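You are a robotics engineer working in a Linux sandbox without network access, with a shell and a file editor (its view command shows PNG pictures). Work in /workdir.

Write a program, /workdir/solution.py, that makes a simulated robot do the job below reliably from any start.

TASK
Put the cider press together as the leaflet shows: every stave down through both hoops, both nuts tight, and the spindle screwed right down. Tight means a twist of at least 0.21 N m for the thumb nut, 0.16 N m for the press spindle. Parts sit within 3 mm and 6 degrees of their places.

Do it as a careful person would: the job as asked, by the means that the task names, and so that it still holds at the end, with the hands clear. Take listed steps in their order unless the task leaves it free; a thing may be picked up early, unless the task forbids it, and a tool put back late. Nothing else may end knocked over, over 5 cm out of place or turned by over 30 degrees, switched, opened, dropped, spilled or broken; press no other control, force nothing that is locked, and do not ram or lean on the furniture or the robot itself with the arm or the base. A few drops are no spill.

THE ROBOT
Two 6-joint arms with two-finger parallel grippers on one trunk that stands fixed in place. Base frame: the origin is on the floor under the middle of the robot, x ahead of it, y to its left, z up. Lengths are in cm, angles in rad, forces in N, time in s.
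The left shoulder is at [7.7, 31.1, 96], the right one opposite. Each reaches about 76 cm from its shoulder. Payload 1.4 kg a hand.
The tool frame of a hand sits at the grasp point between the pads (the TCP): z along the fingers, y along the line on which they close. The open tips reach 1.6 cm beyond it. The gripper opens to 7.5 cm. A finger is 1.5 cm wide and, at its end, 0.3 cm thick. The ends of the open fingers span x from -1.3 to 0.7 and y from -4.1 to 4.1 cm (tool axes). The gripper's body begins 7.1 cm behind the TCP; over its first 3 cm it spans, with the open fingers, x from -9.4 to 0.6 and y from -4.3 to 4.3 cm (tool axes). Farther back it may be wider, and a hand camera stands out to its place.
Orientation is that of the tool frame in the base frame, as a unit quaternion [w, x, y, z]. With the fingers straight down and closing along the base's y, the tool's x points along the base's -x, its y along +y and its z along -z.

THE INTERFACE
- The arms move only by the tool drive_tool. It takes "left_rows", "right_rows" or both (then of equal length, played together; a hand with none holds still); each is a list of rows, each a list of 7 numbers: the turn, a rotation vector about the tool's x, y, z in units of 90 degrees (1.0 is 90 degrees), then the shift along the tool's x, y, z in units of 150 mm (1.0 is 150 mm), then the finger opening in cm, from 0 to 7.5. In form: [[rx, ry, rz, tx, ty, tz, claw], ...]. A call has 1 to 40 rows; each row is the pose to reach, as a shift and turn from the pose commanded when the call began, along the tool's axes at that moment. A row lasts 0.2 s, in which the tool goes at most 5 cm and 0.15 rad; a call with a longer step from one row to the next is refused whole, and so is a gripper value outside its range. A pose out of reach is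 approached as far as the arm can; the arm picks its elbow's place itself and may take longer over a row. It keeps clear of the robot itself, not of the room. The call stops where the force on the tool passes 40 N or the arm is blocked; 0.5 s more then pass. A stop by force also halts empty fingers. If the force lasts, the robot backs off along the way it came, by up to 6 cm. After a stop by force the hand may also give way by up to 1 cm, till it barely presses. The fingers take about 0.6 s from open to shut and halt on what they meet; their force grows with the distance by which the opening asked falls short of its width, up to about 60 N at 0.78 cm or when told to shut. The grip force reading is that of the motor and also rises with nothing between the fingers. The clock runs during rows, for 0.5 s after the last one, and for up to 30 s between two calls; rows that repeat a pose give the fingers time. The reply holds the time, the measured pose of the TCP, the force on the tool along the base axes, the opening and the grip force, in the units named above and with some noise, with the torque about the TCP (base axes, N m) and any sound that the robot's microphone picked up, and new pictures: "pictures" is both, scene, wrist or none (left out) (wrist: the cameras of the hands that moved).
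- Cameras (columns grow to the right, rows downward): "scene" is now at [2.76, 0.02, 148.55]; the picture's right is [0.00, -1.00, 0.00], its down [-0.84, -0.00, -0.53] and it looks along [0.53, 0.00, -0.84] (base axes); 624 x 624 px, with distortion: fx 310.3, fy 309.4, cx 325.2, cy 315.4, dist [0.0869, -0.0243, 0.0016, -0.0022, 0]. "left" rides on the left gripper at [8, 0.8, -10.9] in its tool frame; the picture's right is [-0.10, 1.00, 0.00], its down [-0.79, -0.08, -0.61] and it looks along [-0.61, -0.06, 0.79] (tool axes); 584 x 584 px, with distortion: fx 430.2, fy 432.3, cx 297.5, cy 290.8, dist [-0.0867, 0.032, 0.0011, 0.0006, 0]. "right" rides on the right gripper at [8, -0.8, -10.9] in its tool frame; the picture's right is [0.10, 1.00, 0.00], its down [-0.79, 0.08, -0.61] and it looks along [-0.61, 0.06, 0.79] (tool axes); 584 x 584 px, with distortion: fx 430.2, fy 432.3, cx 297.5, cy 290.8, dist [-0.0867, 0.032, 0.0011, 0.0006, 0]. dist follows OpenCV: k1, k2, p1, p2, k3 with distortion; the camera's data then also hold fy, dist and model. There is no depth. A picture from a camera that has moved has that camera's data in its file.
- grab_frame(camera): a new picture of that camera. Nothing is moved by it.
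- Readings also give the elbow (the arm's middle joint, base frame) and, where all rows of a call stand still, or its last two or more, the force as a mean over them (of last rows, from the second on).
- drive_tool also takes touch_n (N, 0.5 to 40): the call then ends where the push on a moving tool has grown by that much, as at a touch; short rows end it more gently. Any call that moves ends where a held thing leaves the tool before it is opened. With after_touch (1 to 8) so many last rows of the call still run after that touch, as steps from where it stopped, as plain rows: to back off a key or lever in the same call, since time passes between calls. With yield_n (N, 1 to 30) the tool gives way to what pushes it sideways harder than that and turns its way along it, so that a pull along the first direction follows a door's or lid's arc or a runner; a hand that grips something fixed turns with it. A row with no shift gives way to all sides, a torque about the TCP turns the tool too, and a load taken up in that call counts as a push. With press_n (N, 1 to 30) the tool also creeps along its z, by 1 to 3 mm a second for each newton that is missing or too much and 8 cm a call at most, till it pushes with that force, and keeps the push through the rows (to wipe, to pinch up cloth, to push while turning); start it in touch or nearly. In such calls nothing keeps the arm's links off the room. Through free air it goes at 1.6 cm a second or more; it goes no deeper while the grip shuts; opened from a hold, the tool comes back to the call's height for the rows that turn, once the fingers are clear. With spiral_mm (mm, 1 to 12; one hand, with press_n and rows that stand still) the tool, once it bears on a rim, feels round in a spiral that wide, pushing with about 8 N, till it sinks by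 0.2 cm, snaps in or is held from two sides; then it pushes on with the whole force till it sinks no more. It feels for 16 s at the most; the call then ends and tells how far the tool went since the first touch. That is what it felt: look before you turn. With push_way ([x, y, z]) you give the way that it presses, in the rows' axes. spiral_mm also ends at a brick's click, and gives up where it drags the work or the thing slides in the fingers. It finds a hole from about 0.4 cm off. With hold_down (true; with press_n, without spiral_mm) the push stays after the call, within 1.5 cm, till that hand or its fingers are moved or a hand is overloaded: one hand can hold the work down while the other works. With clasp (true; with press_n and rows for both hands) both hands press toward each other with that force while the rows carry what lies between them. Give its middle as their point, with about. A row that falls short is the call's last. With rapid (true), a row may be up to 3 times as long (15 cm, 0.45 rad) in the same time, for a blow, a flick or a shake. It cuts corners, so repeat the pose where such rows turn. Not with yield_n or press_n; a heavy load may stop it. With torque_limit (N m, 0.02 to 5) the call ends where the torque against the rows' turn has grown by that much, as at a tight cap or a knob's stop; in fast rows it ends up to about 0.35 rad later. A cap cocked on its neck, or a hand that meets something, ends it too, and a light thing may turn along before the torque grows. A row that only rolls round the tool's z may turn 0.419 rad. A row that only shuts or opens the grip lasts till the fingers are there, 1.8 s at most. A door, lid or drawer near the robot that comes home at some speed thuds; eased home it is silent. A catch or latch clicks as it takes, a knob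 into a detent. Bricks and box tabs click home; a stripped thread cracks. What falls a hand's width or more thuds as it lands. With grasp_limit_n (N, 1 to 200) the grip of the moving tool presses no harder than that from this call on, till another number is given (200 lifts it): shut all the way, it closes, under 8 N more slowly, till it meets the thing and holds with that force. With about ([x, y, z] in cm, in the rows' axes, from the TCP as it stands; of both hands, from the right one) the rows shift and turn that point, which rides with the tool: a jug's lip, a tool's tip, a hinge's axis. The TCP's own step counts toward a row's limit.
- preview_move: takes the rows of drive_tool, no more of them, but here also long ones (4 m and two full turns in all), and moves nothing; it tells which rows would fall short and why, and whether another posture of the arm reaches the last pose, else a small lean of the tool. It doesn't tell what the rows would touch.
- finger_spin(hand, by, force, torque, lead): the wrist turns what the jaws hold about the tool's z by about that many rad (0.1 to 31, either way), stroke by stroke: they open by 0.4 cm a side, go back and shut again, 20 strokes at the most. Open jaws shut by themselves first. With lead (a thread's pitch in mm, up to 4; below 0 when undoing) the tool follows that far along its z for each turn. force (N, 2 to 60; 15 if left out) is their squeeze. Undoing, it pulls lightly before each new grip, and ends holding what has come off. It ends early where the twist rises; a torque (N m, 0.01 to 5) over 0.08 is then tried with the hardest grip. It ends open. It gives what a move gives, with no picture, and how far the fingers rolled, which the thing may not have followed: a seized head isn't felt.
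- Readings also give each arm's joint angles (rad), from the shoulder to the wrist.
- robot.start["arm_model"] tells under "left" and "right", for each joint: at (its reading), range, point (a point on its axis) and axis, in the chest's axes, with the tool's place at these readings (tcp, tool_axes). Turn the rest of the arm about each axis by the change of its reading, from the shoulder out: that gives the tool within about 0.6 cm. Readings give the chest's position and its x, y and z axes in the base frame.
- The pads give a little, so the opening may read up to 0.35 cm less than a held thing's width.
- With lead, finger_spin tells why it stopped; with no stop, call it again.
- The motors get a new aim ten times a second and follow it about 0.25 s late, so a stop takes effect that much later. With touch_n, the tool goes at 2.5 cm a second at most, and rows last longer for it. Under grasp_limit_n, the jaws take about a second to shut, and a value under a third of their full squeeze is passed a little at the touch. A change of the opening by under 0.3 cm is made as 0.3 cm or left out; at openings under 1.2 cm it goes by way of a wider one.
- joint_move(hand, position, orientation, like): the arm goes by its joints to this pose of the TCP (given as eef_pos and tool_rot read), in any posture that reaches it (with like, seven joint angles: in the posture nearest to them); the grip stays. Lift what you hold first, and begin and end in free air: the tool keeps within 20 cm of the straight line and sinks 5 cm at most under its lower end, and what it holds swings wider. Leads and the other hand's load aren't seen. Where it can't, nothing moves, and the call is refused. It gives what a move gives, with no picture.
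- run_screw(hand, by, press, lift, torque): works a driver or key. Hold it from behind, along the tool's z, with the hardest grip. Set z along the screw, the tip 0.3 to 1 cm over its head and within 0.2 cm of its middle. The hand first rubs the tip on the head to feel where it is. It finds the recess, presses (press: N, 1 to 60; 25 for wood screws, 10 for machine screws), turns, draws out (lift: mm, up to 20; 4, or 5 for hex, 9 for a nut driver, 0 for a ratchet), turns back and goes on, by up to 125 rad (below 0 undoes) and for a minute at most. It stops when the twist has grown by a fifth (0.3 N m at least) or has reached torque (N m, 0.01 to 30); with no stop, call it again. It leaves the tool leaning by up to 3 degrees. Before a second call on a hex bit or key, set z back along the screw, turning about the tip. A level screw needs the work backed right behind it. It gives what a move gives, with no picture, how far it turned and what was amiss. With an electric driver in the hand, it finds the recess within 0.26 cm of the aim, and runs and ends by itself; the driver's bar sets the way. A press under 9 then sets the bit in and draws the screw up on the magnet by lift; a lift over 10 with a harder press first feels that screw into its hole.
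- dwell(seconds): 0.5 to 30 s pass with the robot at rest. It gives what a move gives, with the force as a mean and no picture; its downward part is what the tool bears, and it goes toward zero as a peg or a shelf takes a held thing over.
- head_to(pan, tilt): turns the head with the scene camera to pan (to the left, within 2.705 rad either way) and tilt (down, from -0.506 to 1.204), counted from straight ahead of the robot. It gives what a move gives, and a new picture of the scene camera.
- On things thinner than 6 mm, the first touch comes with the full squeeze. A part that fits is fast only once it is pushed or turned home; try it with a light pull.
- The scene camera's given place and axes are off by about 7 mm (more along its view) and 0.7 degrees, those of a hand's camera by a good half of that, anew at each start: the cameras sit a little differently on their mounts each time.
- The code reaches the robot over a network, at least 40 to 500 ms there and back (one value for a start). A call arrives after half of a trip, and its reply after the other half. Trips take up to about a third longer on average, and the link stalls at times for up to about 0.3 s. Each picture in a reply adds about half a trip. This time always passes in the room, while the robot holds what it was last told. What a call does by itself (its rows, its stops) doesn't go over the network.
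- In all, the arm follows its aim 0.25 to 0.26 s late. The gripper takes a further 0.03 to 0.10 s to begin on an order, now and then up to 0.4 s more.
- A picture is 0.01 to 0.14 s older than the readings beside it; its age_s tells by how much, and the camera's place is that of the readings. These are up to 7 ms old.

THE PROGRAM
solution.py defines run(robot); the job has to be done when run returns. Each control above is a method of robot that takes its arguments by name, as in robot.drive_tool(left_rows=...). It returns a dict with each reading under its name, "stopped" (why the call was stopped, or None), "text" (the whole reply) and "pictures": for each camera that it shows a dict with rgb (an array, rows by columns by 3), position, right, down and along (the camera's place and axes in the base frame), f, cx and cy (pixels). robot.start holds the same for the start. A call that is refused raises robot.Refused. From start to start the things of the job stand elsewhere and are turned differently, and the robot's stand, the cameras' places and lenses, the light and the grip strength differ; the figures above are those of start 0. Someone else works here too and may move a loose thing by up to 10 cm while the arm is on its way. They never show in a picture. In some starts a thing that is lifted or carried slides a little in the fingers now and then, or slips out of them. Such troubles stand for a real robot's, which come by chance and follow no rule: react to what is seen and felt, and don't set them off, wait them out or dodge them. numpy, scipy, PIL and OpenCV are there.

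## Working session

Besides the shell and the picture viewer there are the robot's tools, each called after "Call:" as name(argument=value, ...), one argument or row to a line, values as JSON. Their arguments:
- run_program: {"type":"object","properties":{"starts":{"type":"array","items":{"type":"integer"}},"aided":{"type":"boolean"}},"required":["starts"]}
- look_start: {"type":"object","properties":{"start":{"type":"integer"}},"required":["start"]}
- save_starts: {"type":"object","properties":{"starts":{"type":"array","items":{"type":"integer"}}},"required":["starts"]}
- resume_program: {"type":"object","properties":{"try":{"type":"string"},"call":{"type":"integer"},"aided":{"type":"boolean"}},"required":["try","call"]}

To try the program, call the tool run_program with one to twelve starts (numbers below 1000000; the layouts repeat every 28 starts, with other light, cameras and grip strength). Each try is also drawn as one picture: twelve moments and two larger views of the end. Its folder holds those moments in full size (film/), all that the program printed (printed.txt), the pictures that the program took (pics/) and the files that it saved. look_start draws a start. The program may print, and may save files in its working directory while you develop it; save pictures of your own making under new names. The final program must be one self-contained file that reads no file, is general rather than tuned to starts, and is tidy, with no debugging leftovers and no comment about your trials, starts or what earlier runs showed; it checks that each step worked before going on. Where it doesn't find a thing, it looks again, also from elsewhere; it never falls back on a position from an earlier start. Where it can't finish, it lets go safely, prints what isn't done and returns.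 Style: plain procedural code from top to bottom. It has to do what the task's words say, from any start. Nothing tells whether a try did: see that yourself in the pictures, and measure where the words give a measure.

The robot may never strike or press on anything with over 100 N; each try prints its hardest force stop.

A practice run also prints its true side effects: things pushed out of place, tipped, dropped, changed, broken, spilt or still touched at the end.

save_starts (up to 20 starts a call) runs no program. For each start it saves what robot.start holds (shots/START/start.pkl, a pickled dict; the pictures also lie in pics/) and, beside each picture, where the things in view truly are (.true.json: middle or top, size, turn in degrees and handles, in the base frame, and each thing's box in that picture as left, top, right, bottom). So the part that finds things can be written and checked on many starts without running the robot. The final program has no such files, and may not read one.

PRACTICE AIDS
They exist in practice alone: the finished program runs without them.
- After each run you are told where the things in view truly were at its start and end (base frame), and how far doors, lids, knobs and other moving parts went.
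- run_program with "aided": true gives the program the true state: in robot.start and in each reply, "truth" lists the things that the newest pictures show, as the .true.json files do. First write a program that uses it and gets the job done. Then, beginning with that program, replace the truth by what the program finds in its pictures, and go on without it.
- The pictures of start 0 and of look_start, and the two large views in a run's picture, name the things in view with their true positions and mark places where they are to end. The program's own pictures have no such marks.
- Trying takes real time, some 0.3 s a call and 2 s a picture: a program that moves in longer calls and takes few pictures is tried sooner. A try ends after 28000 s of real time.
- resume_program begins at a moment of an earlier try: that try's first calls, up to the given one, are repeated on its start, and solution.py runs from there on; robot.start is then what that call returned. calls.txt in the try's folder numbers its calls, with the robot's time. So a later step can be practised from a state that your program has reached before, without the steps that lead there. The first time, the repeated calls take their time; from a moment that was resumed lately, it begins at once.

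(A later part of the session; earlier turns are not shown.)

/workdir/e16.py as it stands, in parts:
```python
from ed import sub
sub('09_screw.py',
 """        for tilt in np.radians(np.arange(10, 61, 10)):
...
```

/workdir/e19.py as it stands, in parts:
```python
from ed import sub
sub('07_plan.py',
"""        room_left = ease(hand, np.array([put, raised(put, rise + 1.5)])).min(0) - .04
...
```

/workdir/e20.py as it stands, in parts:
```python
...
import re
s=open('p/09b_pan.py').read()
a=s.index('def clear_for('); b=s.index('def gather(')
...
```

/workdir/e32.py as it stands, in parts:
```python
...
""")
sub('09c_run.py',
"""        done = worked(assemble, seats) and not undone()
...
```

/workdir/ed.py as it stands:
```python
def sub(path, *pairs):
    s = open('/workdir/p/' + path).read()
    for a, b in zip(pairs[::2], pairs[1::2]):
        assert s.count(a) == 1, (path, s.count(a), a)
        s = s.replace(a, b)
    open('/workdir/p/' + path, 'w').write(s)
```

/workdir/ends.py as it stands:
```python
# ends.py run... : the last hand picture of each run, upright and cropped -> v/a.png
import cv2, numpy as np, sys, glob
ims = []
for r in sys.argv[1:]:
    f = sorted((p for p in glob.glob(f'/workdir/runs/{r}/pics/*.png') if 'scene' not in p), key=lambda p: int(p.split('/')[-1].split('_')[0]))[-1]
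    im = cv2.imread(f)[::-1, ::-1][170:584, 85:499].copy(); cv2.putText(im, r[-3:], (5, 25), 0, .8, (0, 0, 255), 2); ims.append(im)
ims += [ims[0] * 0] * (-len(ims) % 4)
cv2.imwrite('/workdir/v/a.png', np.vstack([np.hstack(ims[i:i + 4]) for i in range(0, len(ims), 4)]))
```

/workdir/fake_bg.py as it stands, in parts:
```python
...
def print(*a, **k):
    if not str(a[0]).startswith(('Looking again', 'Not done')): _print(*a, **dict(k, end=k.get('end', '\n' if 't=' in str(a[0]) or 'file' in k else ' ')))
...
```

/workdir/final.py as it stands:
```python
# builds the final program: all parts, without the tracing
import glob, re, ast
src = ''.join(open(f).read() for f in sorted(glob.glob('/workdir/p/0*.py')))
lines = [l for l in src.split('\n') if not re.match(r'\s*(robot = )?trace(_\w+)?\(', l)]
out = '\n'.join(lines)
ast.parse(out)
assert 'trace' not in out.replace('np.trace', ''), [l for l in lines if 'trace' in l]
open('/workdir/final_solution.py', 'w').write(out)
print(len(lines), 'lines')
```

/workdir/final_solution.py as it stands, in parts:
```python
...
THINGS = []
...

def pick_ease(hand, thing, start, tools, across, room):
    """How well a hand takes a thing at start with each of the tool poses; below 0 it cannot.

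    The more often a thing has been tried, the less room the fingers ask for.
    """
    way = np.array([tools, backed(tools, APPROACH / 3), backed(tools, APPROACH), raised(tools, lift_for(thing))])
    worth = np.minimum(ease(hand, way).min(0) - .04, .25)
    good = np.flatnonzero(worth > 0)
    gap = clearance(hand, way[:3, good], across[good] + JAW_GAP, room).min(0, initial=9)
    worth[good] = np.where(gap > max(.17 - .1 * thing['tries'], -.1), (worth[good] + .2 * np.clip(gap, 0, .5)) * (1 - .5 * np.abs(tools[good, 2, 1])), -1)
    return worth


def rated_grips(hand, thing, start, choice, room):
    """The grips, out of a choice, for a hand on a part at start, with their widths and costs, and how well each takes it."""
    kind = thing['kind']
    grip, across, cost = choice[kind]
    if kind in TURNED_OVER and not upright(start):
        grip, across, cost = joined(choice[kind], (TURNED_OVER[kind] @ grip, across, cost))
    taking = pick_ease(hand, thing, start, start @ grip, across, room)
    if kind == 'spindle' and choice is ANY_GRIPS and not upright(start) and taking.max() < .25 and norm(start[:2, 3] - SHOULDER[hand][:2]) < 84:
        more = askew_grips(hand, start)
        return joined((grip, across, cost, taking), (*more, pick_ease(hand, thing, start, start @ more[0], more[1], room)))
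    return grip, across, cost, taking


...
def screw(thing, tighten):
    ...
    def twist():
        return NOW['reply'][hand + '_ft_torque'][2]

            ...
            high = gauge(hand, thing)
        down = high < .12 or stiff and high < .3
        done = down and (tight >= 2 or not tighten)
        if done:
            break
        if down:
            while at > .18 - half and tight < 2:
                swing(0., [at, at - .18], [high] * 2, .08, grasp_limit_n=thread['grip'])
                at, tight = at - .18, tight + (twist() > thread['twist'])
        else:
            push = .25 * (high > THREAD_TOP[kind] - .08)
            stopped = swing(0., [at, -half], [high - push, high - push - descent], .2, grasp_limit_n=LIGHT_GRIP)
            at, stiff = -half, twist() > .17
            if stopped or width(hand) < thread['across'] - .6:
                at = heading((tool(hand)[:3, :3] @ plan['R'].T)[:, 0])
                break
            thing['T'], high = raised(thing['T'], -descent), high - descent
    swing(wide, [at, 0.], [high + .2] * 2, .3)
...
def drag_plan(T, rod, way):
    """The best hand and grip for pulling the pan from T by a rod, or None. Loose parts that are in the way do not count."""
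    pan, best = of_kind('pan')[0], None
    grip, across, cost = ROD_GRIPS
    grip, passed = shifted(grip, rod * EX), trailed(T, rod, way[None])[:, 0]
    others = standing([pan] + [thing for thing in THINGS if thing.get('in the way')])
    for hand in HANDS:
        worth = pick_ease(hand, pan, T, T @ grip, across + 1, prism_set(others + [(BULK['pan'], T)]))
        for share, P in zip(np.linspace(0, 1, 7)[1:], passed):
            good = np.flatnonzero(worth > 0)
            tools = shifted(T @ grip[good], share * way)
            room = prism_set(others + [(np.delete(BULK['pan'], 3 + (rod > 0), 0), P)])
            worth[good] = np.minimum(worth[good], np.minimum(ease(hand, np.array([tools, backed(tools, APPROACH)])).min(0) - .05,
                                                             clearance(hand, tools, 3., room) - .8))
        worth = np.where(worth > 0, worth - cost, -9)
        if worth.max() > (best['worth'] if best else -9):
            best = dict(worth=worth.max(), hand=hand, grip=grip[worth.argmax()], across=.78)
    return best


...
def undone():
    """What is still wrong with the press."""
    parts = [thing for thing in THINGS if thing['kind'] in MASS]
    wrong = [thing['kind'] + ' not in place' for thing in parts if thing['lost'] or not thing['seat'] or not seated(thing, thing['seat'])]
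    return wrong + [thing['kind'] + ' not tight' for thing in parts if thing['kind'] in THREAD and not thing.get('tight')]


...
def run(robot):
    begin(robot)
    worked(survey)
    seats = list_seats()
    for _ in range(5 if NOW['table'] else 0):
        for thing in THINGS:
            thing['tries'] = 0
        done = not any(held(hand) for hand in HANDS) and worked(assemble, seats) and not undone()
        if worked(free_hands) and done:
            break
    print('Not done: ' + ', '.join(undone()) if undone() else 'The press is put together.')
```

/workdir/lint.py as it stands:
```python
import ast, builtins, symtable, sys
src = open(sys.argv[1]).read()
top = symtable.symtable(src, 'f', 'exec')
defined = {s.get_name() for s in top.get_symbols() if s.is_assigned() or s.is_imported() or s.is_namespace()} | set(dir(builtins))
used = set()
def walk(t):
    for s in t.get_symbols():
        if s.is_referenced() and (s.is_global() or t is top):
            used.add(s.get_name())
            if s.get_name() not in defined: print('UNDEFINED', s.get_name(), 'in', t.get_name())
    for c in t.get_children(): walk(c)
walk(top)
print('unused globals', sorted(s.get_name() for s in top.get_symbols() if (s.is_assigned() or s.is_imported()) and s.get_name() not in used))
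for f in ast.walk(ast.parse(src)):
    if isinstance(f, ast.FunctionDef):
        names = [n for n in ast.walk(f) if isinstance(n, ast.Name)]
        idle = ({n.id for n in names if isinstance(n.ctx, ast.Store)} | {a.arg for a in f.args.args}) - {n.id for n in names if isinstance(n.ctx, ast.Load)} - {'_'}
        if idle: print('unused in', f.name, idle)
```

```bash
cd /workdir && cat > e33.py <<'EOF'
from ed import sub
sub('07_plan.py', "def pick_ease(hand, thing, start, tools, across, room):", "def pick_ease(hand, thing, tools, across, room):",
    "How well a hand takes a thing at start with each", "How well a hand takes a thing with each",
    "pick_ease(hand, thing, start, start @ grip,", "pick_ease(hand, thing, start @ grip,",
    "pick_ease(hand, thing, start, start @ more[0],", "pick_ease(hand, thing, start @ more[0],")
sub('09b_pan.py', "pick_ease(hand, pan, T, T @ grip,", "pick_ease(hand, pan, T @ grip,")
sub('09_screw.py', """                at, tight = at - .18, tight + (twist() > thread['twist'])
""", """                at, tight, thing['twist'] = at - .18, tight + (twist() > thread['twist']), twist()
""")
sub('09c_run.py', """    print('Not done: ' + ', '.join(undone()) if undone() else 'The press is put together.')
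""", """    print('Not done: ' + ', '.join(undone()) if undone() else 'The press is put together.')
    for thing in THINGS:
        if thing.get('tight'):
            print('The %s was tightened to a reading of %.2f N m.' % (thing['kind'], thing['twist']))
""")
EOF
python e33.py && grep -n "pick_ease(" p/0*.py | cut -c1-150 && timeout 200 ./fk.sh 5:1 12:2; python final.py && python lint.py final_solution.py && cp final_solution.py solution.py && cp -r p p_040 && md5sum solution.py
```

```text
p/07_plan.py:112:def pick_ease(hand, thing, tools, across, room):
p/07_plan.py:131:    taking = pick_ease(hand, thing, start @ grip, across, room)
p/07_plan.py:134:        return joined((grip, across, cost, taking), (*more, pick_ease(hand, thing, start @ more[0], more[1], room)))
p/09b_pan.py:49:        worth = pick_ease(hand, pan, T @ grip, across + 1, prism_set(others + [(BULK['pan'], T)]))
12 2 OK The spindle was tightened to a reading of 0.50 N m. The nut was tightened to a reading of 0.50 N m. The nut was tightened to a reading of 0.50 N m.    t=1006 calls=361 pics=222 cpu=77 awk 5.8 drags 0 relays [spindle] minworth 0.49 drops [1.8] strokes [120, 200, 120, 140] 
5 1 OK The spindle was tightened to a reading of 0.50 N m. The nut was tightened to a reading of 0.50 N m. The nut was tightened to a reading of 0.50 N m.    t=1064 calls=372 pics=226 cpu=81 awk 0.0 drags 2 relays [plunger] minworth 0.60 drops [1.2, 0.6] strokes [190, 200, 200, 140] 
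2480 lines
unused globals ['finger_solids', 'hand_balls', 'rig_solids', 'run', 'skin']
45e1fc4b3bc9fde7fdf27ad06c89dd24  solution.py
```

Call:
run_program(
  starts=[1000,1001,1002,1003],
  aided=false,
)

```text
start 1000: the program ran to its end; ended at 1873 s after 765 calls; force stops 0; side effects: none; picture: runs/040_start1000/film.png
truly, at the start (base frame, cm): press pan middle [46.8, 0.0, 83.0], turned -94.0 degrees; hoop frame middle [76.8, -39.7, 77.1], turned -22.0 degrees; stave middle [44.5, 40.6, 79.1], turned -95.0 degrees; stave middle [44.0, 36.0, 79.1], turned -95.0 degrees; stave middle [43.6, 31.4, 79.1], turned -95.0 degrees; stave middle [43.2, 26.9, 79.1], turned -95.0 degrees; stave middle [42.7, 22.3, 79.1], turned -95.0 degrees; stave middle [49.6, 40.1, 79.1], turned -95.0 degrees; stave middle [49.2, 35.5, 79.1], turned -95.0 degrees; stave middle [48.8, 31.0, 79.1], turned -95.0 degrees; stave middle [48.3, 26.4, 79.1], turned -95.0 degrees; stave middle [47.9, 21.8, 79.1], turned -95.0 degrees; wooden plunger middle [51.6, -29.5, 79.2], turned -116.0 degrees; crossbeam middle [65.4, 29.3, 75.1], turned 5.0 degrees; spacer sleeve middle [65.2, -12.3, 76.8], turned -150.0 degrees; spacer sleeve middle [60.8, -5.2, 76.8], turned -138.0 degrees
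truly, at the end (base frame, cm): press pan middle [44.2, 2.9, 83.0], turned -95.0 degrees; hoop frame middle [45.7, 2.8, 80.1], turned 85.0 degrees; stave middle [48.2, -1.4, 81.5], turned -149.0 degrees; stave middle [50.5, 4.0, 81.5], turned 103.0 degrees; stave middle [50.2, 0.9, 81.5], turned -113.0 degrees; stave middle [40.8, 1.7, 81.5], turned -77.0 degrees; stave middle [49.0, 6.6, 81.5], turned -41.0 degrees; stave middle [42.3, -0.9, 81.5], turned 139.0 degrees; stave middle [43.2, 7.2, 81.5], turned -149.0 degrees; stave middle [46.2, 7.8, 81.5], turned 175.0 degrees; stave middle [41.1, 4.8, 81.5], turned -113.0 degrees; stave middle [45.2, -2.1, 81.5], turned -5.0 degrees; wooden plunger middle [45.6, 2.8, 82.2], turned -106.0 degrees; crossbeam middle [45.5, 2.9, 89.9], turned -95.0 degrees; spacer sleeve middle [44.8, -5.7, 86.0], turned 159.0 degrees; spacer sleeve middle [46.4, 11.3, 86.0], turned -114.0 degrees
The press is put together.
The spindle was tightened to a reading of 0.50 N m.
The nut was tightened to a reading of 0.47 N m.
The nut was tightened to a reading of 0.64 N m.

start 1001: the program ran to its end; ended at 1963 s after 869 calls; force stops 0; side effects: none; picture: runs/040_start1001/film.png
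truly, at the start (base frame, cm): press pan middle [64.9, -7.1, 83.0], turned -96.0 degrees; hoop frame middle [73.8, -42.9, 77.1], turned -152.0 degrees; stave middle [44.8, 27.7, 79.1], turned -84.0 degrees; stave middle [45.3, 23.1, 79.1], turned -84.0 degrees; stave middle [45.7, 18.5, 79.1], turned -84.0 degrees; stave middle [46.2, 13.9, 79.1], turned -84.0 degrees; stave middle [46.7, 9.4, 79.1], turned -84.0 degrees; stave middle [50.0, 28.2, 79.1], turned -84.0 degrees; stave middle [50.5, 23.6, 79.1], turned -84.0 degrees; stave middle [50.9, 19.0, 79.1], turned -84.0 degrees; stave middle [51.4, 14.5, 79.1], turned -84.0 degrees; stave middle [51.9, 9.9, 79.1], turned -84.0 degrees; wooden plunger middle [55.5, -27.8, 79.2], turned 78.0 degrees; crossbeam middle [76.3, 26.0, 75.1], turned 60.0 degrees; spacer sleeve middle [50.1, -11.0, 76.8], turned -158.0 degrees; spacer sleeve middle [52.8, -45.2, 76.8], turned 170.0 degrees
truly, at the end (base frame, cm): press pan middle [52.6, -7.4, 83.0], turned -70.0 degrees; hoop frame middle [54.0, -7.0, 80.1], turned -70.0 degrees; stave middle [50.1, -10.1, 81.5], turned -52.0 degrees; stave middle [58.0, -4.0, 81.5], turned -51.0 degrees; stave middle [55.4, -2.2, 81.5], turned -16.0 degrees; stave middle [55.7, -11.7, 81.5], turned -160.0 degrees; stave middle [52.6, -11.8, 81.5], turned 164.0 degrees; stave middle [58.1, -9.8, 81.5], turned -124.0 degrees; stave middle [59.0, -6.8, 81.5], turned -88.0 degrees; stave middle [49.9, -4.2, 81.5], turned -124.0 degrees; stave middle [49.0, -7.1, 81.5], turned -88.0 degrees; stave middle [52.3, -2.3, 81.5], turned 21.0 degrees; wooden plunger middle [53.9, -7.1, 82.2], turned 158.0 degrees; crossbeam middle [53.9, -6.9, 89.9], turned -70.0 degrees; spacer sleeve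 middle [51.1, 1.0, 86.0], turned 180.0 degrees; spacer sleeve middle [56.9, -14.9, 86.0], turned 145.0 degrees
The press is put together.
The spindle was tightened to a reading of 0.39 N m.
The nut was tightened to a reading of 0.60 N m.
The nut was tightened to a reading of 0.61 N m.

start 1002: the program ran to its end; ended at 1555 s after 725 calls; force stops 0; side effects: none; picture: runs/040_start1002/film.png
truly, at the start (base frame, cm): press pan middle [45.1, 7.0, 83.0], turned -83.0 degrees; hoop frame middle [55.4, -29.9, 77.1], turned -100.0 degrees; stave middle [36.3, 51.1, 79.1], turned -88.0 degrees; stave middle [36.5, 46.5, 79.1], turned -88.0 degrees; stave middle [36.7, 41.9, 79.1], turned -88.0 degrees; stave middle [36.9, 37.3, 79.1], turned -88.0 degrees; stave middle [37.1, 32.7, 79.1], turned -88.0 degrees; stave middle [41.5, 51.3, 79.1], turned -88.0 degrees; stave middle [41.7, 46.7, 79.1], turned -88.0 degrees; stave middle [41.9, 42.1, 79.1], turned -88.0 degrees; stave middle [42.1, 37.5, 79.1], turned -88.0 degrees; stave middle [42.3, 33.0, 79.1], turned -88.0 degrees; wooden plunger middle [34.1, -13.1, 79.2], turned -85.0 degrees; crossbeam middle [26.5, 8.4, 75.1], turned 90.0 degrees; spacer sleeve middle [32.6, -31.6, 76.8], turned -50.0 degrees; spacer sleeve middle [26.5, -12.8, 76.8], turned 81.0 degrees
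truly, at the end (base frame, cm): press pan middle [45.1, 7.0, 83.0], turned -83.0 degrees; hoop frame middle [46.5, 7.1, 80.1], turned -82.0 degrees; stave middle [45.9, 12.0, 81.5], turned -172.0 degrees; stave middle [47.2, 2.1, 81.5], turned -172.0 degrees; stave middle [51.4, 6.2, 81.5], turned -100.0 degrees; stave middle [44.1, 2.7, 81.5], turned 152.0 degrees; stave middle [49.9, 3.4, 81.5], turned -136.0 degrees; stave middle [48.8, 11.5, 81.5], turned 152.0 degrees; stave middle [41.6, 7.9, 81.5], turned 80.0 degrees; stave middle [51.0, 9.2, 81.5], turned 116.0 degrees; stave middle [43.1, 10.7, 81.5], turned -136.0 degrees; stave middle [42.0, 4.9, 81.5], turned -64.0 degrees; wooden plunger middle [46.4, 7.2, 82.2], turned -48.0 degrees; crossbeam middle [46.5, 7.2, 89.9], turned 97.0 degrees; spacer sleeve middle [47.6, -1.3, 86.0], turned 2.0 degrees; spacer sleeve middle [45.4, 15.6, 86.0], turned 163.0 degrees
The press is put together.
The spindle was tightened to a reading of 0.67 N m.
The nut was tightened to a reading of 0.48 N m.
The nut was tightened to a reading of 0.43 N m.

start 1003: the program ran to its end; ended at 1850 s after 788 calls; force stops 0; side effects: none; picture: runs/040_start1003/film.png
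truly, at the start (base frame, cm): press pan middle [47.1, -3.0, 83.0], turned -90.0 degrees; hoop frame middle [61.6, -40.3, 77.1], turned -76.0 degrees; stave middle [41.7, 39.7, 79.1], turned -78.0 degrees; stave middle [42.6, 35.2, 79.1], turned -78.0 degrees; stave middle [43.6, 30.7, 79.1], turned -78.0 degrees; stave middle [44.6, 26.2, 79.1], turned -78.0 degrees; stave middle [45.6, 21.8, 79.1], turned -78.0 degrees; stave middle [46.7, 40.8, 79.1], turned -78.0 degrees; stave middle [47.7, 36.4, 79.1], turned -78.0 degrees; stave middle [48.7, 31.9, 79.1], turned -78.0 degrees; stave middle [49.7, 27.4, 79.1], turned -78.0 degrees; stave middle [50.7, 22.9, 79.1], turned -78.0 degrees; wooden plunger middle [35.2, -21.3, 79.2], turned -129.0 degrees; crossbeam middle [32.4, 12.7, 75.1], turned -82.0 degrees; spacer sleeve middle [36.2, -40.7, 76.8], turned 70.0 degrees; spacer sleeve middle [33.1, -11.8, 76.8], turned 108.0 degrees
truly, at the end (base frame, cm): press pan middle [44.0, 2.6, 83.0], turned -69.0 degrees; hoop frame middle [45.3, 3.0, 80.1], turned -69.0 degrees; stave middle [49.5, 0.4, 81.5], turned -123.0 degrees; stave middle [46.7, 7.9, 81.5], turned 165.0 degrees; stave middle [41.5, -0.1, 81.5], turned -51.0 degrees; stave middle [47.2, -1.6, 81.5], turned 21.0 degrees; stave middle [43.6, 7.7, 81.5], turned 21.0 degrees; stave middle [41.1, 5.8, 81.5], turned -123.0 degrees; stave middle [40.4, 2.8, 81.5], turned -87.0 degrees; stave middle [50.3, 3.3, 81.5], turned -87.0 degrees; stave middle [44.1, -1.8, 81.5], turned -16.0 degrees; stave middle [49.2, 6.2, 81.5], turned -51.0 degrees; wooden plunger middle [45.3, 2.9, 82.2], turned -154.0 degrees; crossbeam middle [45.2, 3.1, 89.9], turned -69.0 degrees; spacer sleeve middle [48.4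, -4.9, 86.0], turned 45.0 degrees; spacer sleeve middle [42.3, 11.0, 86.0], turned -126.0 degrees
Looking again: the beam has slipped out
The press is put together.
The spindle was tightened to a reading of 0.42 N m.
The nut was tightened to a reading of 0.80 N m.
The nut was tightened to a reading of 0.58 N m.
```

```bash
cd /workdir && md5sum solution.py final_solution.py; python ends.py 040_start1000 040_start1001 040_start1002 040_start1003
```

```text
45e1fc4b3bc9fde7fdf27ad06c89dd24  solution.py
45e1fc4b3bc9fde7fdf27ad06c89dd24  final_solution.py
```

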